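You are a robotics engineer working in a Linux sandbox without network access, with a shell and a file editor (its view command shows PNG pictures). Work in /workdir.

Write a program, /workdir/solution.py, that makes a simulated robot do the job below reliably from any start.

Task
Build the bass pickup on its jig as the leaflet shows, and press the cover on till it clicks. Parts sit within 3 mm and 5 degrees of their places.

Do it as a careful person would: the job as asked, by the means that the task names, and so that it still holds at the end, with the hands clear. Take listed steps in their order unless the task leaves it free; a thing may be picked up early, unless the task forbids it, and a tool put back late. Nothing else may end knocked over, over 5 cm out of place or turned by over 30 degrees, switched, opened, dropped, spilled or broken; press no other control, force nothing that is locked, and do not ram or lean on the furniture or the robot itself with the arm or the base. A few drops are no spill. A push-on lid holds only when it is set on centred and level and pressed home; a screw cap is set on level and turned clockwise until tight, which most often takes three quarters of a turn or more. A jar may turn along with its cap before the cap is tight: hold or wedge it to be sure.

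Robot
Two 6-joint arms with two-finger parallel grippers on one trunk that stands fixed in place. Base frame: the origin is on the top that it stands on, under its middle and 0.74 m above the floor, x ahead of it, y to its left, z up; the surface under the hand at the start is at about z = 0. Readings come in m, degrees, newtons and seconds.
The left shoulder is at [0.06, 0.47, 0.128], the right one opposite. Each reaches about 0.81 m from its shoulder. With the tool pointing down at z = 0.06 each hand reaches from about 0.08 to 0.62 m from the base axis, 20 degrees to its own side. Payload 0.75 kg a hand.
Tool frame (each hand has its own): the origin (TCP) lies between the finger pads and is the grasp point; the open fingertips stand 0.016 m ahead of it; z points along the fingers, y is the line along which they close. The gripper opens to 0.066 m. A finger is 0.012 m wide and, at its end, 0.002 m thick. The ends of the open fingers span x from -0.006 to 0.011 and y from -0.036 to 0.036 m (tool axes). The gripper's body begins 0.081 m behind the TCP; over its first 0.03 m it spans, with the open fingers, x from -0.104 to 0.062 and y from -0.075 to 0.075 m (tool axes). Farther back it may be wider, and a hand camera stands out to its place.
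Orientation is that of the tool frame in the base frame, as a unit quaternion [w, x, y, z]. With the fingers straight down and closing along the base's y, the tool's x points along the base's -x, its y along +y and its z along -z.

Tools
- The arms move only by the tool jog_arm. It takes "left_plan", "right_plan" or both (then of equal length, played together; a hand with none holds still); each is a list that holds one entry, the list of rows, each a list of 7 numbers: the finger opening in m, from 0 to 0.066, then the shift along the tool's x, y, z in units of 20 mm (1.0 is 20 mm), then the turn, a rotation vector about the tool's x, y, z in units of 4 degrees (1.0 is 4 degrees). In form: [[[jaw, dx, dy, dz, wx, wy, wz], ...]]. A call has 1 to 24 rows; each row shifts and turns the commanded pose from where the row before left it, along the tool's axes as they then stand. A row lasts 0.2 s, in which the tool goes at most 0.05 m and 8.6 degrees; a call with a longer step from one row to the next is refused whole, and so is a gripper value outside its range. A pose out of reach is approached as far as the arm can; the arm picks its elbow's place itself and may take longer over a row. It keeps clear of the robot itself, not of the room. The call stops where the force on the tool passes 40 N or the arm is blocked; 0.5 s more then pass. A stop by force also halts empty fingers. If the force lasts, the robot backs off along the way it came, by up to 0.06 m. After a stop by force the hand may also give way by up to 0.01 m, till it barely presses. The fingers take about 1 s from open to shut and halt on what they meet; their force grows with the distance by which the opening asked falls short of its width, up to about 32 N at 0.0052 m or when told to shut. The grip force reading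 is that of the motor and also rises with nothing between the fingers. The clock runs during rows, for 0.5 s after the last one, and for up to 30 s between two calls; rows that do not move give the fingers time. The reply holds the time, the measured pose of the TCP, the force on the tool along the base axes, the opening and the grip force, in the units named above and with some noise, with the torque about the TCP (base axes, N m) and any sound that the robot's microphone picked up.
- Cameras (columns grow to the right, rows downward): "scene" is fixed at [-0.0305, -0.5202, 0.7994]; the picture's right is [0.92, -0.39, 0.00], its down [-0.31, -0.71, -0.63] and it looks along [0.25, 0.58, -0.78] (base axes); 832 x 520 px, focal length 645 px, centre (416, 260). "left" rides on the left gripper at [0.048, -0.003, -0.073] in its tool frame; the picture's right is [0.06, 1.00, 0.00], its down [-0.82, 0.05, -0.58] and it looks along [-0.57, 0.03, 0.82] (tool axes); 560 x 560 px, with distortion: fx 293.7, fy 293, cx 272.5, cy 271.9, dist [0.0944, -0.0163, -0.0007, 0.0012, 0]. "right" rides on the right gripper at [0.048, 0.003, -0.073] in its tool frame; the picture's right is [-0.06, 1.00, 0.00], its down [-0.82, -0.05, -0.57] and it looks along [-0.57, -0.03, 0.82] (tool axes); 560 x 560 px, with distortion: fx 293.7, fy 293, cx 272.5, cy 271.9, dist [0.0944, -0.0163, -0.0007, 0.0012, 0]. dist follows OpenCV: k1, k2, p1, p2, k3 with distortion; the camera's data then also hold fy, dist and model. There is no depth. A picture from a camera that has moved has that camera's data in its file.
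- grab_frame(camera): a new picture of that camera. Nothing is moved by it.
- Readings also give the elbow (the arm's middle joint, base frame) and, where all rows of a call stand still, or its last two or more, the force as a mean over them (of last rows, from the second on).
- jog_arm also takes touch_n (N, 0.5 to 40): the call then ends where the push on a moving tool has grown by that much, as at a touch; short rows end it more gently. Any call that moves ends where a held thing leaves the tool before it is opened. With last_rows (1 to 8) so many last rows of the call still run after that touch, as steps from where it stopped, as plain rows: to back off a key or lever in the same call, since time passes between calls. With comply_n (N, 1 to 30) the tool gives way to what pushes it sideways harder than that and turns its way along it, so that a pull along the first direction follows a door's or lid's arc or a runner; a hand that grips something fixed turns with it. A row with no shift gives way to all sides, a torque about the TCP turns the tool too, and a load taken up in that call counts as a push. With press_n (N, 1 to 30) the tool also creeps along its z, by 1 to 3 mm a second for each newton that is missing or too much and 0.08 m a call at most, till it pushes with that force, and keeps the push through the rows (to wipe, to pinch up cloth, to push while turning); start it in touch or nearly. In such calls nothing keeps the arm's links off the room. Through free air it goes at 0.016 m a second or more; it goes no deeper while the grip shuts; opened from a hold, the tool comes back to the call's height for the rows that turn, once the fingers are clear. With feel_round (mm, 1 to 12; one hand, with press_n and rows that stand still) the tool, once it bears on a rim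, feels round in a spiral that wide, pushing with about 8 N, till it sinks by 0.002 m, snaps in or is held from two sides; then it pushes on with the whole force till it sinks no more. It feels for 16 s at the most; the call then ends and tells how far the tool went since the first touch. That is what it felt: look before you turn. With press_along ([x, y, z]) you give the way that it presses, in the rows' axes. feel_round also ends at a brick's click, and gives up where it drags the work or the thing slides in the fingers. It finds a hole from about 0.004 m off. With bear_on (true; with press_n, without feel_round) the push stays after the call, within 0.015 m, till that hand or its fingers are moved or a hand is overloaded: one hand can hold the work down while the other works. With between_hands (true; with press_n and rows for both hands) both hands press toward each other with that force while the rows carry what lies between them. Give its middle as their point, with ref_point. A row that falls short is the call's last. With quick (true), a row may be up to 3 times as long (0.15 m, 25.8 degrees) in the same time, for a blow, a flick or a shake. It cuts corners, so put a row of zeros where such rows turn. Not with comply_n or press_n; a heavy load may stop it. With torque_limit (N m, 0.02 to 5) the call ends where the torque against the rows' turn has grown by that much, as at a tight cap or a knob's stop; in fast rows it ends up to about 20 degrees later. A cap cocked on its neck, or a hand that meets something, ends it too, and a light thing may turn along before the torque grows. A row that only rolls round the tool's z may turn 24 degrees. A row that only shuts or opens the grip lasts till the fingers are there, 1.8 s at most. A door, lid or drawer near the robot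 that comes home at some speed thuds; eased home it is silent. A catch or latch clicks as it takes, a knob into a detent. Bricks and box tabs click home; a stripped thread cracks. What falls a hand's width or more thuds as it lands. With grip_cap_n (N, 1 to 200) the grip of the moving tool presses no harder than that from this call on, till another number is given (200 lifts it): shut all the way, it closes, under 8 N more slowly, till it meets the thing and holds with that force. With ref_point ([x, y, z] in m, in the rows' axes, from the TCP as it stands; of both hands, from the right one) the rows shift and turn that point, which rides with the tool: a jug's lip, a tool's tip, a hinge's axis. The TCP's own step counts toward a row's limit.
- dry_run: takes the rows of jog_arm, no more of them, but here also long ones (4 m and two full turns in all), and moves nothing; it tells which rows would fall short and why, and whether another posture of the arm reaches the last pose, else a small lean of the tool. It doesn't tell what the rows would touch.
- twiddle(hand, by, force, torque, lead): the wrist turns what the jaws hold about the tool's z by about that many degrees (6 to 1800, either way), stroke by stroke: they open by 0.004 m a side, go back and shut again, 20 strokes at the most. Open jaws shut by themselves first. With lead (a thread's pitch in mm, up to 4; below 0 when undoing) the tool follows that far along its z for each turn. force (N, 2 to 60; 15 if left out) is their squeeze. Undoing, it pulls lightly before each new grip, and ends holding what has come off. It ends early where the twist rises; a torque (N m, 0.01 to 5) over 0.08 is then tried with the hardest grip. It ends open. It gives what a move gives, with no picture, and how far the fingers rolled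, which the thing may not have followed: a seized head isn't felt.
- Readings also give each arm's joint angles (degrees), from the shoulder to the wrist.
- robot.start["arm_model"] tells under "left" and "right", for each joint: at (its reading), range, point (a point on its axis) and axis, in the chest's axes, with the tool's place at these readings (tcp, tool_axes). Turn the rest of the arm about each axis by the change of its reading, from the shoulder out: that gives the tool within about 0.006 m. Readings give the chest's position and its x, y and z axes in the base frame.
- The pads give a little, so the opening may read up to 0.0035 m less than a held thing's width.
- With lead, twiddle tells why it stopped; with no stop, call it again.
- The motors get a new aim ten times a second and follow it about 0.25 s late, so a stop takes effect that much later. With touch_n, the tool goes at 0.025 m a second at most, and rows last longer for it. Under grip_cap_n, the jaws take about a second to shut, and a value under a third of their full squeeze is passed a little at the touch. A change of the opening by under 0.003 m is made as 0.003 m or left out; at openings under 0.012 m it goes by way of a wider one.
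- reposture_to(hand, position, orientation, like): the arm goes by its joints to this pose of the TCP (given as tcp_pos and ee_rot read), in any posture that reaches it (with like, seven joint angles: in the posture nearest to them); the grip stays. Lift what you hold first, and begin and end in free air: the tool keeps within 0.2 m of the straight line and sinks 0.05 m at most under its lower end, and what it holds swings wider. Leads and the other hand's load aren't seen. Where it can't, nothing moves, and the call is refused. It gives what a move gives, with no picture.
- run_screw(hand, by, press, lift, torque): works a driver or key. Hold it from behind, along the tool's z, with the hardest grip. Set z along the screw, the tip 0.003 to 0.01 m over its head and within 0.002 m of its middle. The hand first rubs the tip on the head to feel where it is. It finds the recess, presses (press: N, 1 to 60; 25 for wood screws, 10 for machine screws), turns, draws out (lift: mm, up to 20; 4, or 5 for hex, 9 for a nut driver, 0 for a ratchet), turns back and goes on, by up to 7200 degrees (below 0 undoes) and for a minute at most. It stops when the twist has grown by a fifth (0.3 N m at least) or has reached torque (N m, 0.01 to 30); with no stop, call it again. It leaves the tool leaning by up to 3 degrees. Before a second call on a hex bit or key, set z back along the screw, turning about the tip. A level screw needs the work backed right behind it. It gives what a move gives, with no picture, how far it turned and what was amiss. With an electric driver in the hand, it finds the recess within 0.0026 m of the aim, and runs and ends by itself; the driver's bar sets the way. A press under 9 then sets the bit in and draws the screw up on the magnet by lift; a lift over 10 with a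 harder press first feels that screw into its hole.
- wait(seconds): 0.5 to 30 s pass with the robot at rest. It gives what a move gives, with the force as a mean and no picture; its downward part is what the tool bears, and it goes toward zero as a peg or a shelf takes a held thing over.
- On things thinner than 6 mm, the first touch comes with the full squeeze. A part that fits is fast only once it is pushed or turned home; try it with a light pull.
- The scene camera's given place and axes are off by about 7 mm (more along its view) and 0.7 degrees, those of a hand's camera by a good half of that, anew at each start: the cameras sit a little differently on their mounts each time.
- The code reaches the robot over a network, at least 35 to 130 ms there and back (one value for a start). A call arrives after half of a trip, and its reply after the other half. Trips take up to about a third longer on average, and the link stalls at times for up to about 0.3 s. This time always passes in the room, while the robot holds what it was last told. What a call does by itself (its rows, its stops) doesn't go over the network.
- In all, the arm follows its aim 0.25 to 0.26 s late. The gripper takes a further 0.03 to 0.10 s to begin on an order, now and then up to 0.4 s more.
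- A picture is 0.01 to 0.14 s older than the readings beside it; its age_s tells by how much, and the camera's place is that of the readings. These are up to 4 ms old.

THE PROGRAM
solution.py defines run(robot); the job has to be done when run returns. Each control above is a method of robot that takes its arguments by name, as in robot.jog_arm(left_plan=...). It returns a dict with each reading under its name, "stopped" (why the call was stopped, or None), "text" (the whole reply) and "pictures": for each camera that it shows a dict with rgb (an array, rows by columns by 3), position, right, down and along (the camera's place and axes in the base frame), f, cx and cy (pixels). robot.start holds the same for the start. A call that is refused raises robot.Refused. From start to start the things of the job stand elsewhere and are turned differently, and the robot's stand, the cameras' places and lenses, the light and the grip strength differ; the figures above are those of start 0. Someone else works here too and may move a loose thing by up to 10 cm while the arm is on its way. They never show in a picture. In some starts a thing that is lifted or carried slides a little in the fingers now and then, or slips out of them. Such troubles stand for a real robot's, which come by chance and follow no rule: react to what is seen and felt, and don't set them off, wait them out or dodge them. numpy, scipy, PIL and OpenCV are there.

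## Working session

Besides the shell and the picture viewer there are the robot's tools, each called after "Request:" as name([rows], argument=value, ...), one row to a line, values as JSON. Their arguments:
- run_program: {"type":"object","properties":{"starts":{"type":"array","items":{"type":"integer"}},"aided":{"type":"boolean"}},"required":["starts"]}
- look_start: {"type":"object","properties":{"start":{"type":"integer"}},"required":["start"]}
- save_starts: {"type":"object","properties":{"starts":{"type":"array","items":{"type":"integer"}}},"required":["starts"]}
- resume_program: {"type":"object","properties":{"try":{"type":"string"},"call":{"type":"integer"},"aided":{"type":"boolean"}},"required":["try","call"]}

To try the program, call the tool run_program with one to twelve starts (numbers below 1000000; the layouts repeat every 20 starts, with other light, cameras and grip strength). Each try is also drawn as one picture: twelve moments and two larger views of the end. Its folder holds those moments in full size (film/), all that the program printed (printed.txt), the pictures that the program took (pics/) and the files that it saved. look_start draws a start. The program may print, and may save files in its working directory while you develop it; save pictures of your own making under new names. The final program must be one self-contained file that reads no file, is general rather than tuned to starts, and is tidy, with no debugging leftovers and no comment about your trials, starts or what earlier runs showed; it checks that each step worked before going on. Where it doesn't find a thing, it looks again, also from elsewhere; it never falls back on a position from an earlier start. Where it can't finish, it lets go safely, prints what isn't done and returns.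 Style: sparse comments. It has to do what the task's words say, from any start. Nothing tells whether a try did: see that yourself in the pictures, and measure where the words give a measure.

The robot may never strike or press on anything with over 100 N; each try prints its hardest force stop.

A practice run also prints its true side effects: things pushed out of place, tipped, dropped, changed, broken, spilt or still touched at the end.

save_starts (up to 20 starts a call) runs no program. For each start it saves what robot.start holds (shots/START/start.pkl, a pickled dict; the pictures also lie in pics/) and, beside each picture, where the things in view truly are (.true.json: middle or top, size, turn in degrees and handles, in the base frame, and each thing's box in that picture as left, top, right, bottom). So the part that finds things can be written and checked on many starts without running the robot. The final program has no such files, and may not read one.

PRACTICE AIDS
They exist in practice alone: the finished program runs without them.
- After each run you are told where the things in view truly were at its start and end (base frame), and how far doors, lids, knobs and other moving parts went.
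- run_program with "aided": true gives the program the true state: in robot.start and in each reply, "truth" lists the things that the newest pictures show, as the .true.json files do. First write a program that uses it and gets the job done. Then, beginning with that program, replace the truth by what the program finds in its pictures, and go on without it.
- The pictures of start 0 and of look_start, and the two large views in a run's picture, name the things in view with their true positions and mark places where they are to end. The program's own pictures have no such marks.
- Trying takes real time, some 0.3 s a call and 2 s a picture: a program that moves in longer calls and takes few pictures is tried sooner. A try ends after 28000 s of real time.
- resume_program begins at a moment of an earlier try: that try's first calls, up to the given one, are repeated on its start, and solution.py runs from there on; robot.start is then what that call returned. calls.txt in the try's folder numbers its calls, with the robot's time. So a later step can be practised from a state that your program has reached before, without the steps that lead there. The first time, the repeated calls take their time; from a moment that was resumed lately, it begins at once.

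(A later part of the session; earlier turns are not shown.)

```bash
cd /workdir/dev && wc -l s_*.py && ./trb 38
```

```text
  220 s_arm.py
   49 s_cal.py
  276 s_find.py
  197 s_fit.py
   76 s_geo.py
  658 s_job.py
   71 s_kin.py
  287 s_plan.py
  164 s_shapes.py
 1998 total
== 140
 200.9 INJECT [  26.95 -141.97   20.52]
 204.6 TROUBLE injected slip
 365.3 INJECT [-35.07 -18.27  72.42]
 369.4 TROUBLE injected slip
 515.5 INJECT [29.53 -4.94 62.1 ]
 519.5 TROUBLE injected slip
 637.2 TROUBLE the pole is not where it should be
 708.0 INJECT [ 17.38 139.23  22.06]
 711.5 TROUBLE injected slip
 757.9 TROUBLE the pole is not where it should be
 800.1 TROUBLE the pole is not where it should be
 928.3 TROUBLE the pole is not where it should be
1045.8   hooked [ 1.14  0.2   2.68  0.52 -0.2  -0.03] [-4.74  0.23 -0.  ]
1159.9 INJECT [ 14.93 -23.39  59.33]
1163.9 TROUBLE injected slip
1377.4   press [ 0.27  1.25  0.72  0.39 -0.14  0.  ] [0.9, 1.2, 5.1]
1429.9   press [ 0.56  1.01 -0.49  1.79 -0.63 -0.08] [-4.1, -8.8, 31.2]
1440.1 REAL 1684 {'reposture_to': 3, 'jog_arm': 1019, 'grab_frame': 259} cpu 339
== 141
 219.1 INJECT [ 5.12 50.03 69.43]
 220.4 TROUBLE a pose is out of reach
 275.8 TROUBLE the pole is not where it should be
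 352.5 INJECT [  2.31 -12.29  65.14]
 356.4 TROUBLE injected slip
 468.0 INJECT [25.89 12.85 63.81]
 472.3 TROUBLE injected slip
 547.5 INJECT [  2.54 -22.94  65.13]
 551.4 TROUBLE injected slip
 611.6 INJECT [-12.32  12.35  71.09]
 615.4 TROUBLE injected slip
 657.5 TROUBLE the pole can't be set down as it is held
 775.7 TROUBLE the pole is not where it should be
 918.0 TROUBLE the cover is not where it should be
1006.9   press [ 0.87 -0.26 -0.74 -0.28 -0.07 -0.06] [1.0, 0.6, 6.1]
1025.0   press [-0.6  -0.3   0.29  1.38 -0.55 -0.04] [-4.0, -10.1, 30.9]
1035.0 REAL 1170 {'reposture_to': 2, 'jog_arm': 794, 'grab_frame': 183} cpu 151
== 142
 253.2 INJECT [14.25 13.95 59.43]
 257.0 TROUBLE injected slip
 418.7 INJECT [-27.02   4.77  71.77]
 422.5 TROUBLE injected slip
 484.6   before release False [-2.32 -2.57 25.64 -4.17  2.57  0.09] [25.68 25.59]
 519.3   before release False [ 7.55 -3.24 16.72 -0.01 -0.11 -2.07] [16.72 16.72]
 550.2   before release False [-0.53  0.1  25.45  1.4  -0.19  0.23] [25.44 25.47]
 579.7   before release False [ 0.04  3.47 24.89  7.68 -3.53 -0.12] [24.8  24.98]
 660.2 TROUBLE the pole is not where it should be
 772.9 INJECT [25.47 51.76 69.2 ]
 776.7 TROUBLE injected slip
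 816.1 TROUBLE the pole is not where it should be
1112.4 INJECT [31.49 36.8  64.26]
1116.4 TROUBLE injected slip
1225.9 TROUBLE the pole is not where it should be
1440.4   hooked [ 0.14 -0.85  2.87 -0.38  0.03  0.09] [4.64 0.71 0.  ]
1483.9 TROUBLE the pole can't be set down as it is held
1623.2 TROUBLE the pole is not where it should be
1776.2 TROUBLE no pole is to be found
1856.7 TROUBLE no pole is to be found
1963.4 TROUBLE the pole is not where it should be
2065.3 TROUBLE the pole is not where it should be
2222.9 TROUBLE no pole is to be found
2327.3 TROUBLE the pole is not where it should be
2505.7 TROUBLE the pole is not where it should be
2526.3 TROUBLE the pole is not where it should be
2530.3 REAL 2809 {'reposture_to': 1, 'jog_arm': 1710, 'grab_frame': 479} cpu 583
== 143
 223.1 INJECT [-30.82 -39.88  64.98]
 227.1 TROUBLE injected slip
 295.8 INJECT [-11.04 -22.67  67.1 ]
 299.6 TROUBLE injected slip
 428.2 INJECT [-11.32 -25.14  70.89]
 432.1 TROUBLE injected slip
 454.5 TROUBLE the pole is not where it should be
 562.7 INJECT [-3.44 -9.8  69.12]
 566.6 TROUBLE injected slip
 633.7 INJECT [13.41  5.58 63.67]
 637.6 TROUBLE injected slip
 677.0 TROUBLE the pole is not where it should be
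 728.8 TROUBLE the pole is not where it should be
1157.5   hooked [ 0.42  2.85  2.96  0.81 -0.1  -0.45] [-0.16  4.74  0.  ]
1199.7   hooked [0.3  1.74 2.65 0.29 0.1  0.06] [-0.07  4.75  0.  ]
1220.5 TROUBLE the pole is not where it should be
1259.8 TROUBLE the pole is not where it should be
1466.6   press [ 0.41 -0.63 -0.04  1.03 -0.57 -0.13] [-3.7, -10.3, 30.5]
1476.5 REAL 1754 {'reposture_to': 2, 'jog_arm': 1051, 'grab_frame': 227} cpu 400
== 157
 176.7 STOP right stopped in row 5 (right hand): the held thing left the tool; the commanded pose is now the measured one []
 176.7 TROUBLE the right arm was stopped
 246.9 INJECT [-3.55 39.59 65.04]
 250.8 TROUBLE injected slip
 283.6 TROUBLE the pole is not where it should be
 410.4 TROUBLE the pole is not where it should be
 664.6 INJECT [-18.71  -2.02  60.08]
 668.8 TROUBLE injected slip
 777.2 INJECT [-5.56 20.75 66.11]
 781.3 TROUBLE injected slip
 919.3 INJECT [ 25.95 -24.47  66.55]
 923.3 TROUBLE injected slip
1162.4 INJECT [ 17.38 -44.82  67.48]
1166.4 TROUBLE injected slip
1323.2   press [-0.11 -0.72 -0.72  0.67 -0.36  0.  ] [-3.7, -11.2, 32.1]
1333.0 REAL 1512 {'reposture_to': 3, 'jog_arm': 921, 'grab_frame': 251} cpu 271
== 158
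 208.0 INJECT [ 24.37 -53.92  60.02]
 212.0 TROUBLE injected slip
 270.3 INJECT [ 10.16 -46.69  65.24]
 274.2 TROUBLE injected slip
 378.5 INJECT [-24.38 -50.49  62.69]
 382.6 TROUBLE injected slip
 476.3 INJECT [ 0.65 32.92 71.24]
 480.2 TROUBLE injected slip
 720.9 INJECT [ 18.67 -22.63  60.99]
 724.7 TROUBLE injected slip
 841.1 TROUBLE the cover is not where it should be
 905.3   press [-0.63 -0.63 -0.22  1.09 -0.41 -0.07] [-4.1, -9.4, 31.1]
 915.2 REAL 1086 {'reposture_to': 2, 'jog_arm': 715, 'grab_frame': 167} cpu 148
```

```bash
cd /workdir/dev && cat s_job.py
```

```text
from s_find import *
# ---- the job

COVER_FOOT = 1.9
FLAT = np.array([1, 1, 0, 0, 0, 1])
SEATS = [("baseplate", 0, 0, 0), ("magnet", 0, 0, FLOOR)] + [("coil", x, 0, LEDGE) for x in ROWS[::-1]]
SEATS += [("pole", x, y, FLOOR) for x in ROWS for y in HOLES] + [("cover", 0, 0, COVER_FOOT)]
SEATS = [Part(kind, pose((x, y, JIG_TOP + z))) for kind, x, y, z in SEATS]
SURVEY = {"left": [(20, 20, 0), (-60, 80, 25), (100, 110, -15), (-50, 230, 0), (90, 260, -15)],
          "right": [(20, -20, 0), (100, -110, 15), (-70, -110, -25), (-70, -220, 0), (100, -240, 15), (-60, -320, 0), (70, -340, -15)]}
OUTSKIRTS = [(205, 270, 0), (-150, 170, 0), (20, 360, 0), (170, 40, 0)]
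SPOTS = [(x, y) for x in range(-65, 125, 20) for y in range(-240, 250, 20)]
EDGED = ("coil", "magnet")
RETRIES = [(0, 0, 0)] * 3 + [(0.8, 0, 0.4), (-0.8, 0, -0.4), (0, 0.8, 0.8), (0, -0.8, -0.8)]
SCENERY = [(pose(), (-55, -55, 0), (55, 55, 70))] + [(pose((60, y, 0)), (-170, -55, 0), (55, 55, 60)) for y in (-470, 470)]
SCENERY += [(pose((70, y, 0), rot("z", a)), (-95, -41, 0), (95, 41, 16)) for y in (-470, 470) for a in (0, 45, 90, 135)]


class Lost(Trouble):
    """A part is not where it was thought to be."""

    def __init__(self, part):
        super().__init__("the %s is not where it should be" % part.kind)
        self.part = part


def likeliest(part, T, like):
    """Of the poses in which the part looks as at T, the one turned least from another pose."""
    return max(likenesses(part, T), key=lambda other: np.trace(other[:3, :3].T @ like[:3, :3]))


def misfit(part, seat):
    """How far a part is from a seat: aside and above in mm, and turned in degrees."""
    d, R = part.centre - seat.centre, likeliest(part, part.T, seat.T)[:3, :3]
    return np.hypot(*d[:2]), d[2], max(angle(R[:, k], np.eye(3)[k]) for k in ((2,) if part.kind == "pole" else (1, 2)))


def bite(tool, part):
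    """How far below a part's top the fingertips are."""
    return max(T[2, 3] for T, _, _ in part.blocks()) - apply(tool, TIP)[2]


def sits(part, seat):
    aside, above, turned = misfit(part, seat)
    above = max(above - 3, min(above, 0)) if part.kind == "cover" else above
    return part.kind == seat.kind and aside < 2.2 and abs(above) < 1.5 and turned < (6 if part.kind == "pole" else 3)


class Job:
    def __init__(self, robot):
        self.robot, self.arms = robot, [Arm(robot, side) for side in ("left", "right")]
        self.parts, self.leaflet, self.trunk, self.shunned = [], LEAFLET_PLACE, None, []
        self.held = self.hold = self.grasped = self.home = None
        self.troubles, self.presses, self.begun, self.clicked = 0, 0, False, False

    @property
    def busy(self):
        return min(self.arms, key=lambda arm: arm.parked)

    def occupant(self, seat):
        return next((part for part in self.parts if part.kind == seat.kind and sits(part, seat)), None)

    def loose(self):
        return [part for part in self.parts if not any(sits(part, seat) for seat in SEATS if seat.kind == part.kind)]

    def room(self, but=None):
        return Room([part for part in self.parts if part not in (but, self.held)], self.leaflet, self.trunk)

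    # ---- planning

    def seat_goals(self, part, seat):
        """The ways to set a part on a seat; a little tipped will do where the arm can't manage it level."""
        tips = (0,) if part.kind == "pole" else (0, -2.5, 2.5)
        return [(14.0 * bool(tip), T @ pose(R=rot("y", tip)), ENTRY[part.kind][1]) for T in likenesses(part, seat.T) for tip in tips]

    def spot_goals(self, part, lie, arms, cost=0.0, choosy=True):
        """Free places on the board, easy for one of these arms, where a part may be put down in the attitude lie."""
        room, places = self.room(part), []
        depths = np.linspace(-30, 12, 5) / part.half[2] if part.kind in EDGED and abs(lie[2, 2]) < 0.7 else (-1, 1)
        corners = apply(pose(R=lie), part.half * list(itertools.product((-1, -0.5, 0, 0.5, 1), np.linspace(-1, 1, 9), depths)))
        relaid = choosy and part.kind == "pole" and abs(lie[2, 2]) < 0.7
        for spot in sorted(SPOTS, key=lambda spot: np.linalg.norm(spot - part.centre[:2]) + 0.5 * np.hypot(*spot)):
            at = np.r_[spot, BOARD_TOP - corners[:, 2].min()]
            if any(np.linalg.norm(at - other) < 35 for other in [T[:3, 3] for _, T in places] + [part.centre]):
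                continue
            if room.beside(np.r_[spot, BOARD_TOP + 1][None], 0) < 24 or min(awkward(arm, hand_at(at, outward(arm, at))) for arm in arms) > 0.6:
                continue
            for yaw in range(0, 360, 30):
                P, T = apply(pose(at, rot("z", yaw)), corners), pose(at, rot("z", yaw) @ lie)
                if (ground(P) == BOARD_TOP).all() and room.beside(P * [1, 1, 0] + UP * (BOARD_TOP + 1), 0) > 12:
                    extra = erecting(self.arms, room, T) if relaid else 0.0
                    places += [(cost + extra, T)] if extra < 2.5 else []
            if len(places) > 40:
                break
        if part.kind != "pole" or not choosy:
            return [(cost, T @ pose(-UP * part.half[2]), 0.5) for cost, T in places]
        # A pole that is let go leaning by less than 20 degrees rocks upright
        leans = (0,) if relaid or part.upright and part is not self.held else (0, -9, 9, -15, 15)
        return [(cost + (lean / 11) ** 2, T @ pose(UP * abs(lean) / 20, rot("x", flip + lean)) @ pose(-UP * part.half[2]), 0.5)
                for cost, T in places for flip in (0, 180) for lean in leans]

    def cheapest(self, parts, goals_of, limit):
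        best = None
        for part in parts:
            goals = goals_of(part)
            plan = plan_move(self.arms, self.room(part), part, goals, self.shunned, best[1].cost - 1.0 if best else limit) if goals else None
            best = (part, plan, goals) if plan else best
        return best

    def choose(self, seat, wanted):
        """The next move toward filling a seat, if there is one: the part, the plan, and the goals that it serves."""
        wanted = sorted(wanted, key=lambda part: np.linalg.norm(part.centre - [40, self.busy.chain.shoulder[1] / 4, 0]))
        standing, lying = [part for part in wanted if part.upright], [part for part in wanted if not part.upright]

        def seated(part):
            return self.seat_goals(part, seat)

        direct = self.cheapest(standing, seated, 14)
        if direct and direct[1].cost < 4:
            return direct
        model = Part(seat.kind, seat.T)
        costs = [seating(arm, self.room(), model, self.seat_goals(model, seat)) for arm in self.arms]
        arms = [arm for arm, cost in zip(self.arms, costs) if cost < min(costs) + 1]

        def moved(part):
            return self.spot_goals(part, part.lie, arms)

        def erected(part):
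            return self.spot_goals(part, np.eye(3), arms) if part.kind == "pole" else []

        def unmoved(parts):
            return [part for part in parts if not part.staged]

        return (self.cheapest(unmoved(standing), moved, direct[1].cost - 1 - min(costs) if direct else 14) or direct
                or self.cheapest(lying, erected, 6.5) or self.cheapest(unmoved(lying), moved, 10) or self.cheapest(lying, erected, 12)
                or self.cheapest(lying, moved, 14) or self.cheapest(standing, seated, 40) or self.cheapest(wanted, moved, 30))

    # ---- getting about and looking

    def go(self, arm, T, jaw=None):
        """Takes a hand to a pose, over everything that stands about."""
        for other in self.arms:
            if other is not arm and not other.parked:
                self.park(other)
        room, start, path = self.room(), arm.pose, []
        hanging = [(3.8, y * arm.jaw / 2, 16) for y in (-1, 1)]
        if self.held:
            hanging += list(apply(self.hold, self.held.half * list(itertools.product((-1, 1), (-1.3, 1.3), (0, 2)))))
        if np.linalg.norm(gap(T, start) * [1, 1, 0, 60, 60, 60]) > 8 or not arm.synced:
            ends = [raised(P, max(0, room.top + 14 - apply(P, hanging)[:, 2].min())) for P in (start, T)]
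            if not arm.synced:
                arm.move(ends[0], mm=12, free=False)
                arm.sync()
            for back, up in ((0, 0), (0, 35), (-35, 35), (0, 90), (-70, 70)):
                path = [nudge(P, np.r_[back, 0, up, 0, 0, 0]) for P in ends]
                if self.passable(arm, room, ends[0], *path, ends[1]):
                    break
            path = [P for P, Q in zip([ends[0], *path, ends[1]], [start, ends[0], path[0], path[1]]) if np.linalg.norm(gap(P, Q)) > 2e-3]
            path = path[:-1] if path and np.allclose(path[-1], T) else path
        arm.parked = False
        arm.move(*path, T, mm=25 if self.held else 35)
        if jaw is not None and jaw != arm.jaw:
            arm.grip(jaw)

    def passable(self, arm, room, *poses):
        corners = [arm.joints_for(T) for T in poses]
        return all(q is not None for q in corners) and all(
            room.clearance(arm.cal.model(q)[0], arm.jaw) > 3 for a, b in zip(corners, corners[1:]) if (a != b).any() for q in arm.route(a, b)[:-1])

    def parking(self, arm):
        at = arm.chain.shoulder * [1, 0.9, 0] + [260, 0, 230] + arm.cal.x[:3]
        return hand_at(at, outward(arm, at))

    def park(self, arm):
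        self.go(arm, self.parking(arm))
        arm.parked = True

    def look(self, arm, tries=1):
        if self.held:
            self.held.T = arm.pose @ self.hold
        return arm.look(blockers(self.parts)[1:], tries)

    def find_jig(self, arm):
        """Finds the board by the jig's red stripe, and returns views of the arm's side of it."""
        side = np.sign(arm.chain.shoulder[1])
        for x, y, heading in ((205, 10, 90), (200, 70, 90), (260, 40, 110), (200, -40, 80), (260, 140, 50)):
            arm.cal, arm.offset, arm.parked = Calibration(arm.chain, np.zeros(3)), np.zeros(6), False
            arm.move(hand_at((x, y * side, 200), -heading * side))
            view, best = arm.picture(), (0.65, None, None)
            arm.find_fingers(view)
            arm.mask_fingers(view)
            view.T = arm.pose @ arm.mount
            for middle in stripe_places(view):
                arm.cal = Calibration(arm.chain, np.r_[-middle - [37.4, 0], 0])
                score = arm.locate(view, shape=STRIPE) and arm.locate(view, tries=16)
                best = max(best, (score, arm.cal, arm.offset), key=lambda option: option[0])
                if score > 0.8:
                    break
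            if best[1]:
                _, arm.cal, arm.offset = best
                self.trunk = arm.cal.x[:2].copy()
                views = self.survey(arm, SURVEY[arm.side][:2])
                if all(view.located > 0.6 for view in views):
                    return views + self.survey(arm, SURVEY[arm.side][2:])
        raise Trouble("the jig was not found")

    def survey(self, arm, targets, distance=150):
        views = []
        for x, y, twist in targets:
            T = viewpoint(arm, self.room(), (x, y, BOARD_TOP), distance, twist)[1]
            if T is not None:
                self.go(arm, T, 66)
                views.append(self.look(arm, 4))
        return views

    def take_stock(self, views, levels, low=(-230, -420), high=(300, 350)):
        """Adds the parts that these views show to the list."""
        for kind, place in RESTS.items():
            if all(part.kind != kind for part in self.parts):
                part = Part(kind, pose(place))
                if self.confirm(views, part, 10.0):
                    self.parts.append(part)
        for seat in self.undone() if len(levels) > 2 else ():
            part, over = Part(seat.kind, seat.T), best_views(views, seat.centre)
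            missing = sum(other.kind == seat.kind for other in self.parts) < COUNTS[seat.kind]
            if missing and seat.kind != "magnet" and len(over) > 1 and self.inspect(over, part, seat) and part.score > 0.62:
                self.parts.append(part)
        trunk = pose(np.r_[self.trunk, 0])
        levels += (COIL_TOP,) * any(seat.kind == "pole" for seat in self.undone()[:1])
        scenery = [(self.leaflet, *LEAFLET.boxes[0])] + [(trunk @ T, *box) for T, *box in SCENERY]
        for part in sorted(detect(views, self.parts, scenery, low, high, levels), key=lambda part: -part.score):
            if part.score > 0.6 or sum(other.kind == part.kind for other in self.parts) < COUNTS[part.kind]:
                # What has tipped off the board's edge has its top facing away from the board
                part.lay(part.flipped if not part.upright and part.T[:2, 2] @ (part.centre[:2] - [25, 0]) < 0 else part.T)
                self.parts = [other for other in self.parts if other.kind != "pole" or not overlap(other, part)] + [part]
        if all(part.kind != "magnet" for part in self.parts):
            self.parts += find_magnet(views, self.parts, scenery, low, high)
        log("STOCK", [(p.kind, np.round(p.centre).astype(int).tolist(), "" if p.upright else "lying", round(float(p.score), 2)) for p in self.loose()])  #DBG

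    def confirm(self, views, part, reach=6.0):
        """Measures a part where it is thought to be, and tells whether it is there."""
        found = measure(views, part, blockers(self.parts, part), reach)
        seen = Part(part.kind, found.T)
        log("  see", part.kind, found.score, found.count, gap(found.T, part.T) * DEG)  #DBG
        if found.score < LEAST.get(part.shape, 0.5) or found.score < 0.65 and not colour_fits(best_views(views, seen.centre), seen):
            return False
        part.lay(found.T)
        part.score = found.score
        return True

    def search(self, round_about=None):
        """Looks for missing parts near a point, or everywhere from new places."""
        shift = np.random.default_rng(len(self.shunned) + self.troubles).uniform(-30, 30, 3)
        if round_about is None:
            views = []
            for arm in sorted(self.arms, key=lambda arm: arm.parked):
                outskirts = np.array(OUTSKIRTS) * [1, np.sign(arm.chain.shoulder[1]), 1]
                views += self.survey(arm, np.vstack([SURVEY[arm.side], outskirts]) + shift)
            self.parts = [part for part in self.parts if part not in self.loose() or self.confirm(views, part)]
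            self.take_stock(views, LEVELS, (-280, -480), (340, 450))
        else:
            x, y = round_about[:2]
            arm = min(self.arms, key=lambda arm: arm.parked + viewpoint(arm, self.room(), (x, y, BOARD_TOP), 150)[0])
            views = self.survey(arm, [(x + dx, y + dy, shift[2]) for dx, dy in ((0, 0), (50, 50), (-50, 50), (-50, -50), (50, -50))])
            self.take_stock(views, LEVELS, (x - 140, y - 140), (x + 140, y + 140))

    # ---- handling a part

    def take(self, part, plan, goals):
        """Grips and lifts a part, unless a closer look shows that the plan no longer suits it."""
        arm, planned = plan.arm, part.T
        for height in (HOVER, min(bite(part.T @ inv(plan.hold), part) + 5, 20)):
< truncated lines 273-366 >
...d[2] - level > 2.2:
                    arm.move(raised(arm.pose, -0.8), mm=4, rest=0, free=False)
                break
            if d[2] >= enough and (before - d[2] < 0.8 or d[2] - level > 2.0):
                # Once in its hole the part shows the way
                steer, hops = (0.5 * (steer + d[:2]), hops + 0.5) if d[2] < entry - 3 else (steer - 0.35 * d[:2], hops + 1)
                hop = [nudge(tool, np.r_[steer, d[2] + 2.2, 0, 0, 0])]
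        return d[2] < enough

    def way_down(self, arm, goals, preferred=None):
        """The goal that the held part can best be set on, and the height at which the fingers stop."""
        goals = [(cost + 2 * (T is not preferred), T, top + 0.7) for cost, T, top in goals]
        return landing(arm, self.room(), self.held, self.hold, goals)[1:]

    def put(self, arm, goals, seat=None):
        """Sets the held part down on a seat or a free place and lets go."""
        part, shift, goal = self.held, pose(), None
        entry, highest = ENTRY[part.kind] if seat else (4.0, 0.5)
        ends = [(0, y * (part.half[1] - 4), 0) for y in (-1, 1)] if part.upright and seat else [(0, 0, 0)]
        for attempt, (x, y, yaw) in enumerate(RETRIES):
            goal, stop = self.way_down(arm, [(cost, T, top + 0.3) for cost, T, top in goals], goal)
            if goal is None:
                raise Trouble("the %s can't be set down as it is held" % part.kind)
            entry = max(entry, stop)
            self.go(arm, raised(shift @ goal @ inv(self.hold), entry + (4.5 if attempt else 16)))
            view = self.watch(arm)
            if not attempt:
                continue
            shift = self.seat_shift(view, seat) if seat else shift
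            aim = nudge(shift @ goal, np.r_[x, y, 0, 0, 0, np.radians(yaw)])
            arm.settle(raised(aim @ inv(self.hold), entry + 2), 0.8 if seat else 2.0, 2.0, 4, apply(self.hold, ends))
            enough = min(max(stop + 1.5, highest), entry - 0.9) if seat else stop + 5
            down = self.lower(arm, aim, stop if seat else stop - 3, enough, entry)
            self.watch(arm)
            d = apply(arm.pose @ self.hold, ends) - apply(aim, ends)
            log("  before release", down, gap(arm.pose @ self.hold, aim) * DEG, d[:, 2])  #DBG
            if down and not seat or d[:, 2].max() < min(enough + 0.8 * down, entry - 0.5) and np.hypot(*d.mean(0)[:2]) < 4:
                break
            arm.move(raised(arm.pose, max(entry + 3 - d[:, 2].min(), 2)), mm=4, rest=0, free=False)
        else:
            raise Trouble("the %s would not go in" % part.kind)
        arm.grip(2 * part.stance()[1][0] + 7)
        self.held, part.pressed = None, False
        part.lay(shift @ goal if seat else nudge(goal, gap(part.T, goal) * FLAT))
        if part.kind == "pole" and part.upright and not seat:
            part.T = pose(part.T[:3, 3] * [1, 1, 0] + UP * ground(part.T[:3, 3]))

    def set_aside(self, arm):
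        """Puts the held part down where it came from or on a free place."""
        part = self.held
        self.watch(arm)
        goals = self.spot_goals(part, part.lie, [arm]) + [(0.0, self.home, 0.5)] * int(self.home[2, 3] < JIG_TOP - 1)
        goals += [(cost, T, 10.0) for cost, T, _ in self.spot_goals(part, part.T[:3, :3], [arm], 8.0, False)]
        self.put(arm, goals)

    def withdraw(self, arm):
        """Draws the empty hand straight up."""
        tool = arm.pose
        rise = min(HOVER - 4, self.room().top + HOVER - apply(tool, TIP)[2])
        if rise > 3:
            arm.move(raised(tool, rise / 3), raised(tool, rise), mm=12, free=False)
        arm.grip(66)

    def both_sides(self, point):
        return self.survey(self.busy, [(*point[:2], twist) for twist in (-50, 50)], 85)

    def check(self, part, seat):
        """Inspects a part at its seat, from two sides where one look leaves doubt."""
        if part.kind == "magnet" or not self.inspect([self.look(self.busy)], part, seat, doubtful=True):
            if not self.inspect(self.both_sides(seat.centre), part, seat):
                raise Lost(part)

    def inspect(self, views, part, seat, doubtful=False):
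        """Measures how far down a part has gone at its seat, and tells whether it is there."""
        place, others = likeliest(part, seat.T, part.T), blockers(self.parts, part)
        seated = nudge(place, gap(part.T, place) * FLAT)
        prior = spread(*{"pole": ([0.3, 0.3, 1], 1), "magnet": ([0.6, 1.2, 0.15], [2, 1, 1])}.get(part.kind, ([0.5, 0.5, 1], [3, 3, 1])))
        fits = [fit(views, part.shape, raised(seated, z), prior, 6, others) for z in np.arange(0, ENTRY[part.kind][0], 2.5)]
        found = max(fits, key=lambda found: found.score + 0.08 * (found is fits[0]) - (found.T[2, 3] < place[2, 3] - 1.8))
        log("  inspect", part.kind, found.score, found.count, gap(found.T, place) * DEG, np.array([f.score for f in fits]))  #DBG
        for view in views:  #DBG
            note_item(view, part.shape, found.T)  #DBG
        seen = Part(part.kind, found.T)
        if found.score < 0.55 or not colour_fits(views, seen) or doubtful and not sits(seen, seat):
            return False
        part.T, part.score = found.T, found.score
        if sits(part, seat) and part.kind != "cover":
            prior = spread([0.5, 0.5 + (part.kind == "magnet"), 0.1], [0.1, 0.1, 1])
            part.T = nudge(place, gap(fit(views, part.shape, seated, prior, 4, others).T, place) * FLAT)
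        return True

    def toucher(self, part, poses, room=None):
        """Of these poses for shut fingers, the easiest and the arm for it."""
        options = [(angle(T[:3, 2], -UP) / 5 + arm.parked + twisted(arm, T) + awkward(arm, T), arm, T)
                   for T in poses if room is None or room.clearance(T, 0) > 1 for arm in self.arms]
        cost, arm, T = min(options, key=lambda option: option[0], default=(np.inf, None, None))
        if cost == np.inf:
            raise Lost(part)
        if arm.parked or np.linalg.norm(gap(T, arm.pose) * [1, 1, 0, 100, 100, 100]) > 30:
            self.go(arm, raised(T, HOVER), 66)
            self.look(arm)
        self.go(arm, raised(T, 14), 0)
        arm.settle(raised(T, 4), 1.0, 1.5)
        return arm, T

    def press(self, part, force, along=0.0):
        """Presses straight down on a part with shut fingers, and returns the arm that did it."""
        point = apply(part.T, (0, along, 2 * part.half[2]))
        arm, T = self.toucher(part, [hand_at(point, *lean) for lean in itertools.product((90, 270), (0, -8, 8, -16, 16), (0, -5, 5, -10, 10, -16, 16))])
        arm.heard = ""
        arm.move(raised(T, -2), mm=2, rest=0, free=False)
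        arm.send([arm.command] * 14, press_n=force, press_along=(-T[2, :3]).tolist())
        log("  press", gap(arm.pose, T) * DEG, arm.reply[arm.side + "_force"])  #DBG
        arm.command, arm.synced, part.pressed = arm.command_for(arm.q, arm.q), False, True
        self.go(arm, raised(T, HOVER - 4), 66)
        return arm

    def drag(self, part):
        """Draws a part away from what leaves no room for a finger beside it. Tells whether there was such a thing."""
        room, (F, half) = self.room(part), part.stance()
        left, right = (room.beside(apply(F, [(x, y * half[1], 1) for y in (-0.6, 0, 0.6)]), 0) for x in (-half[0], half[0]))
        if min(left, right) > 8 or abs(right - left) < 4:
            return False
        way = F[:3, 0] * [1, 1, 0] * np.clip((right - left) / 2, -9, 9)
        # A corner of the fingertips hooks into a hole of a coil; other parts go by friction
        point = apply(F, (0, HOLES[1] * (part.kind == "coil"), 2 * half[2]))
        heading = np.degrees(np.arctan2(F[1, 1], F[0, 1]))
        poses = [hand_at(point, *lean) for lean in itertools.product((heading, heading + 180), (-22, 22), (0, -8, 8, -16, 16))]
        arm, T = self.toucher(part, [nudge(T, np.r_[T[:2, 0] * np.sign(T[2, 0]) * 2.3, 0, 0, 0, 0]) for T in poses], room)
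        arm.move(raised(T, -1.5), mm=2, rest=0, free=False)
        log("  hooked", gap(arm.pose, T) * DEG, way)  #DBG
        arm.move(nudge(T, np.r_[way * 1.25 - 1.5 * UP, 0, 0, 0]), mm=2, free=False)
        part.T = nudge(part.T, np.r_[way, 0, 0, 0])
        self.withdraw(arm)
        if not self.confirm([self.look(arm)], part, 16.0):
            raise Lost(part)
        return True

    def topple(self, arm, part):
        """Tips a part that stands on its edge over with one finger, which rises as it pushes."""
        way, (F, (hx, _, hz)) = -unit(part.T[:3, 2] * [1, 1, 0]), part.stance()
        tool = raised(arm.pose, BOARD_TOP + 1.38 * hz - apply(arm.pose, TIP)[2])
        arm.grip(2 * hx + 19)
        arm.move(*(nudge(tool, np.r_[way * aside + UP * up, 0, 0, 0]) for aside, up in ((8, 0), (9.5 + 1.5 * hz, 0.73 * hz))), mm=2.5, free=False)
        part.T = pose(F[:3, 3] + way * (hx + hz), F[:3, :3])

    # ---- the steps

    def advance(self, seat):
        """Makes one move toward filling a seat."""
        wanted = [part for part in self.loose() if part.kind == seat.kind]
        if not wanted:
            self.search()
            if self.undone()[:1] == [seat] and all(part.kind != seat.kind for part in self.loose()):
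                raise Trouble("no %s is to be found" % seat.kind)
            return
        for part in wanted:
            if misfit(part, seat)[0] < 2.5 and part.upright and not part.pressed:
                self.press(part, 4)
                return self.check(part, seat)
        wanted = [part for part in wanted if part.centre[2] > COIL_TOP] or wanted
        choice = self.choose(seat, wanted)
        if not choice and any(self.drag(part) for part in wanted):
            return
        near = [part for part in self.loose() if any(0 < np.linalg.norm(part.centre - other.centre) < 60 for other in wanted)]
        choice = choice or self.cheapest(near, lambda part: self.spot_goals(part, part.lie, self.arms), 10)
        if not choice:
            raise Lost(wanted[0])
        part, plan, goals = choice
        arm, final = plan.arm, sits(Part(part.kind, plan.goal), seat)
        log("PLAN", SEATS.index(seat), part.kind, part.centre, arm.side, plan.cost, "to", plan.goal[:3, 3], "hold", np.degrees(rotvec(plan.hold[:3, :3] @ DOWN)))  #DBG
        self.shunned.append((arm.side, part.T @ inv(plan.hold)))
        if not self.take(part, plan, goals):
            self.shunned.pop()
            return
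        self.put(arm, goals, seat if final else None)
        part.staged = True
        if part.kind in EDGED and not part.upright:
            self.topple(arm, part)
        self.withdraw(arm)
        if final:
            self.check(part, seat)
        elif not self.confirm([self.look(arm)], part, 16.0):
            raise Lost(part)
        if sits(part, seat) or not final:
            self.shunned.pop()

    def review(self):
        """Checks from two sides that the coils and poles are home."""
        views = self.both_sides((0, 0))
        for seat in SEATS[2:-1]:
            if not self.inspect(views, self.occupant(seat), seat, doubtful=True):
                self.check(self.occupant(seat), seat)

    def close(self, cover):
        """Presses the cover, and tells whether it clicked."""
        arm = self.press(cover, 30, (0, 0, 19, -19)[self.presses % 4])
        self.presses += 1
        self.clicked = "snap" in arm.heard or "click" in arm.heard
        self.check(cover, SEATS[-1])
        if not self.clicked:
            raise Trouble("the cover did not click")

    def recover(self, trouble):
        """Frees the hand after a step that went wrong, and looks for what has gone astray."""
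        arm, missing = self.busy, getattr(trouble, "part", None)
        if self.holding(arm):
            self.set_aside(arm)
        elif self.held:
            missing, self.held.T, self.held = self.held, arm.pose @ self.hold, None
        elif arm.jaw == 0:
            arm.grip(min(arm.width + 12, 66))
        self.withdraw(arm)
        if missing in self.parts:
            self.parts.remove(missing)
            self.search(missing.centre)
            found = [part for part in self.loose() if part.kind == missing.kind and part.score > SURE]
            if len(found) < sum(seat.kind == missing.kind for seat in self.undone()):
                self.search()

    def begin(self):
        """Finds the board with each hand in turn and takes stock of the parts."""
        left, right = self.arms
        for arm in self.arms:
            arm.sync()
        left.move(self.parking(left))
        left.parked = True
        views = self.find_jig(right)
        self.park(right)
        views += self.find_jig(left)
        self.leaflet = find_leaflet(views)
        self.take_stock(views, LEVELS[:2])
        self.begun = True

    def undone(self):
        return [seat for seat in SEATS if not self.occupant(seat)]

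    def work(self):
        """Goes through the leaflet's steps, trying again where one fails."""
        for arm in self.arms:
            arm.find_fingers(View(self.robot.start["pictures"][arm.side]))
        trouble, reviewed = None, False
        for _ in range(70):
            undone = self.undone()
            if self.clicked or self.troubles > 12:
                break
            try:
                if not self.begun:
                    self.begin()
                elif trouble:
                    self.recover(trouble)
                elif not undone:
                    self.close(self.occupant(SEATS[-1]))
                elif undone[0].kind == "cover" and not reviewed:
                    self.review()
                    reviewed = self.undone() == undone
                else:
                    self.advance(undone[0])
                trouble = None
            except Trouble as error:
                trouble, self.troubles = error, self.troubles + 1
                log("TROUBLE", error)  #DBG

    def leave(self):
        """Puts down whatever is still held and takes both hands away."""
        arm = self.busy
        if self.holding(arm):
            try:
                self.set_aside(arm)
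            except Trouble:
                arm.grip(min(arm.width + 12, 66))
            self.withdraw(arm)
        self.held = None
        if not arm.parked and self.trunk is not None:
            self.park(arm)


def run(robot):
    robot = Timed(robot)  #DBG
    job = Job(robot)
    for stage in (job.work, job.leave):
        try:
            stage()
        except Exception as error:
            print("Stopped:", error)
            import traceback; log(traceback.format_exc())  #DBG
    missing = [seat.kind for seat in job.undone()]
    if missing or not job.clicked:
        faults = ["%d of %d %s not in place" % (missing.count(kind), count, kind) for kind, count in COUNTS.items() if kind in missing]
        print("Not done:", ", ".join(faults + ["cover not clicked on"] * (not job.clicked)))
    else:
        print("The pickup is built and its cover has clicked on.")
    robot.report(); dump()  #DBG
```

```bash
cd /workdir/dev && sed -n 268,372p s_job.py
```

```text
    def take(self, part, plan, goals):
        """Grips and lifts a part, unless a closer look shows that the plan no longer suits it."""
        arm, planned = plan.arm, part.T
        for height in (HOVER, min(bite(part.T @ inv(plan.hold), part) + 5, 20)):
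            self.go(arm, raised(part.T @ inv(plan.hold), height), 66 if height == HOVER else None)
            if not self.confirm([self.look(arm)], part, 12.0 if height == HOVER else 8.0):
                raise Lost(part)
            if np.linalg.norm(gap(part.T, planned) * [1, 1, 1, 45, 45, 45]) > (10 if part.shape is LYING_POLE else 4):
                return False
            if height == HOVER:
                arm.grip(plan.opening)
        for attempt in range(4):
            tool, home = part.T @ inv(plan.hold), part.T
            arm.move(tool, mm=6)
            arm.settle(tool, 1.4, 0.9, 5)
            arm.grip(0)
            miss = apply(inv(arm.pose), apply(tool, TIP)) - TIP
            tilt = rotvec(arm.pose[:3, :3].T @ tool[:3, :3])[1]
            log("  grip", part.kind, arm.width, miss)  #DBG
            if not -3.8 < arm.width - 2 * part.stance()[1][0] < 2.5:
                raise Lost(part)
            self.held, self.grasped, self.home = part, None, home
            self.hold = pose(TIP + miss * [1, 0, 1], turn([0, tilt, 0])) @ pose(-TIP) @ plan.hold
            self.watch(arm)
            if (bite(arm.pose, part) > 2 or part.kind == "baseplate") and self.way_down(arm, goals)[0] is not None:
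                arm.move(raised(tool, 8), mm=6, rest=0, free=False)
                return True
            arm.grip(plan.opening)
            self.held = None
            part.lay(nudge(home, gap(part.T, home) * FLAT))
        raise Trouble("the %s could not be gripped well" % part.kind)

    def holding(self, arm):
        return self.held is not None and arm.width > 2 * self.held.stance()[1][0] - 4.5

    def watch(self, arm):
        """Looks at the held part and measures how it sits in the fingers, where it may slide down or swing."""
        part, view = self.held, self.look(arm)
        if not self.holding(arm):
            raise Trouble("the %s slipped out" % part.kind)
        bare, shape, tool, others = copy.copy(view), part.shape, arm.pose, blockers(self.parts, part)[1:]
        if part.kind == "pole":
            bare.free, shape = view.whole, WHOLE_POLE
        fresh, pads = self.grasped is None, apply(tool, TIP - 3 * UP)
        before = tool @ (self.hold if fresh else self.grasped)

        def attempt(slide, swing):
            T = raised(pose(pads) @ pose(R=turn(tool[:3, 1] * np.radians(swing))) @ pose(-pads) @ before, -slide)
            loose = np.array([np.r_[UP * (0.2 if fresh else 2), 0, 0, 0], np.r_[cross(tool[:3, 1], T[:3, 3] - pads), tool[:3, 1]] * 0.04])
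            cov = np.linalg.inv(turned(spread([1 if fresh else 0.2, 0.4, 0.2], [1.5, 0.5, 1]), tool[:3, :3]))
            return fit(bare, shape, T, np.linalg.inv(cov + loose.T @ loose), 6, others)

        best = first = attempt(0, 0)
        for swings, good, margin in (((0,), 0.85, 0.05), ((-9, 9, -20, 20), 0.58 if part.kind == "pole" else 0.72, 0.1)):
            if best.score < good and not fresh:
                fits = [attempt(slide, swing) for slide in (0, 3, 6, 9, -3, -6) for swing in swings]
                fits = [found for found in fits if 2 * found.count > first.count and bite(tool, Part(part.kind, found.T)) > 0]
                found = max(fits + [best], key=lambda found: found.score)
                best = found if found.score > best.score + margin else best
        log("  held", part.kind, first.score, best.score, best.count, gap(inv(tool) @ best.T, inv(tool) @ before) * DEG)  #DBG
        note_item(view, shape, best.T)  #DBG
        if best.score > 0.45:
            self.hold, part.T = inv(tool) @ best.T, best.T
        if fresh or best is not first:
            self.grasped = self.hold
        return view

    def seat_shift(self, view, seat):
        """How the part that bears a seat stands off its own place."""
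        bearers = [other for other in SEATS[:SEATS.index(seat)] if other.kind == "baseplate" or other.kind == "coil" and seat.kind == "pole"]
        if not bearers:
            return pose()
        place = min(bearers, key=lambda other: abs(other.T[0, 3] - seat.T[0, 3]))
        bearer = self.occupant(place)
        prior, others, found = spread([0.5, 0.5, 0.1], [0.1, 0.1, 0.15]), blockers(self.parts, bearer), None
        for x, y in ((0, 0), (1.4, 0), (-1.4, 0), (0, 1.4), (0, -1.4)):
            other = fit(view, bearer.shape, bearer.T, prior, 4, others, nudge(bearer.T, np.r_[x, y, 0, 0, 0, 0]))
            found = other if found is None or other.score > found.score + 0.1 else found
            if found.score > 0.8:
                break
        note_item(view, bearer.shape, found.T)  #DBG
        d = gap(likeliest(bearer, found.T if found.score > 0.5 and found.count > 50 else bearer.T, place.T), place.T)
        if found.score > 0.7 and found.count > 120:
            bearer.T = nudge(place.T, np.clip(d * FLAT, -1, 1))
        log("  bearer", found.score, found.count, d * DEG)  #DBG
        return nudge(place.T, d * FLAT) @ inv(place.T)

    def lower(self, arm, goal, stop, enough, entry):
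        """Lowers the held part toward its goal, and hops on where it catches. Tells whether it got low enough."""
        tool, steer, hop, hops = goal @ inv(self.hold), np.zeros(2), [], 0
        d, stop = gap(arm.pose @ self.hold, goal), min(stop, enough - 1.0)
        while hops < 6:
            before, level = d[2], stop - 0.6 if d[2] < stop + 5 else d[2] - 4.2
            arm.move(*hop, nudge(tool, np.r_[steer, level, 0, 0, 0]), mm=3.5 if hop else 2.5, rest=0, free=False)
            d, hop = gap(arm.pose @ self.hold, goal), []
            log("  lower", d * DEG, steer, arm.reply[arm.side + "_force"])  #DBG
            if d[2] < stop + 0.9 or d[2] < enough and before - d[2] < 0.8:
                if d[2] - level > 2.2:
                    arm.move(raised(arm.pose, -0.8), mm=4, rest=0, free=False)
                break
            if d[2] >= enough and (before - d[2] < 0.8 or d[2] - level > 2.0):
                # Once in its hole the part shows the way
                steer, hops = (0.5 * (steer + d[:2]), hops + 0.5) if d[2] < entry - 3 else (steer - 0.35 * d[:2], hops + 1)
                hop = [nudge(tool, np.r_[steer, d[2] + 2.2, 0, 0, 0])]
```

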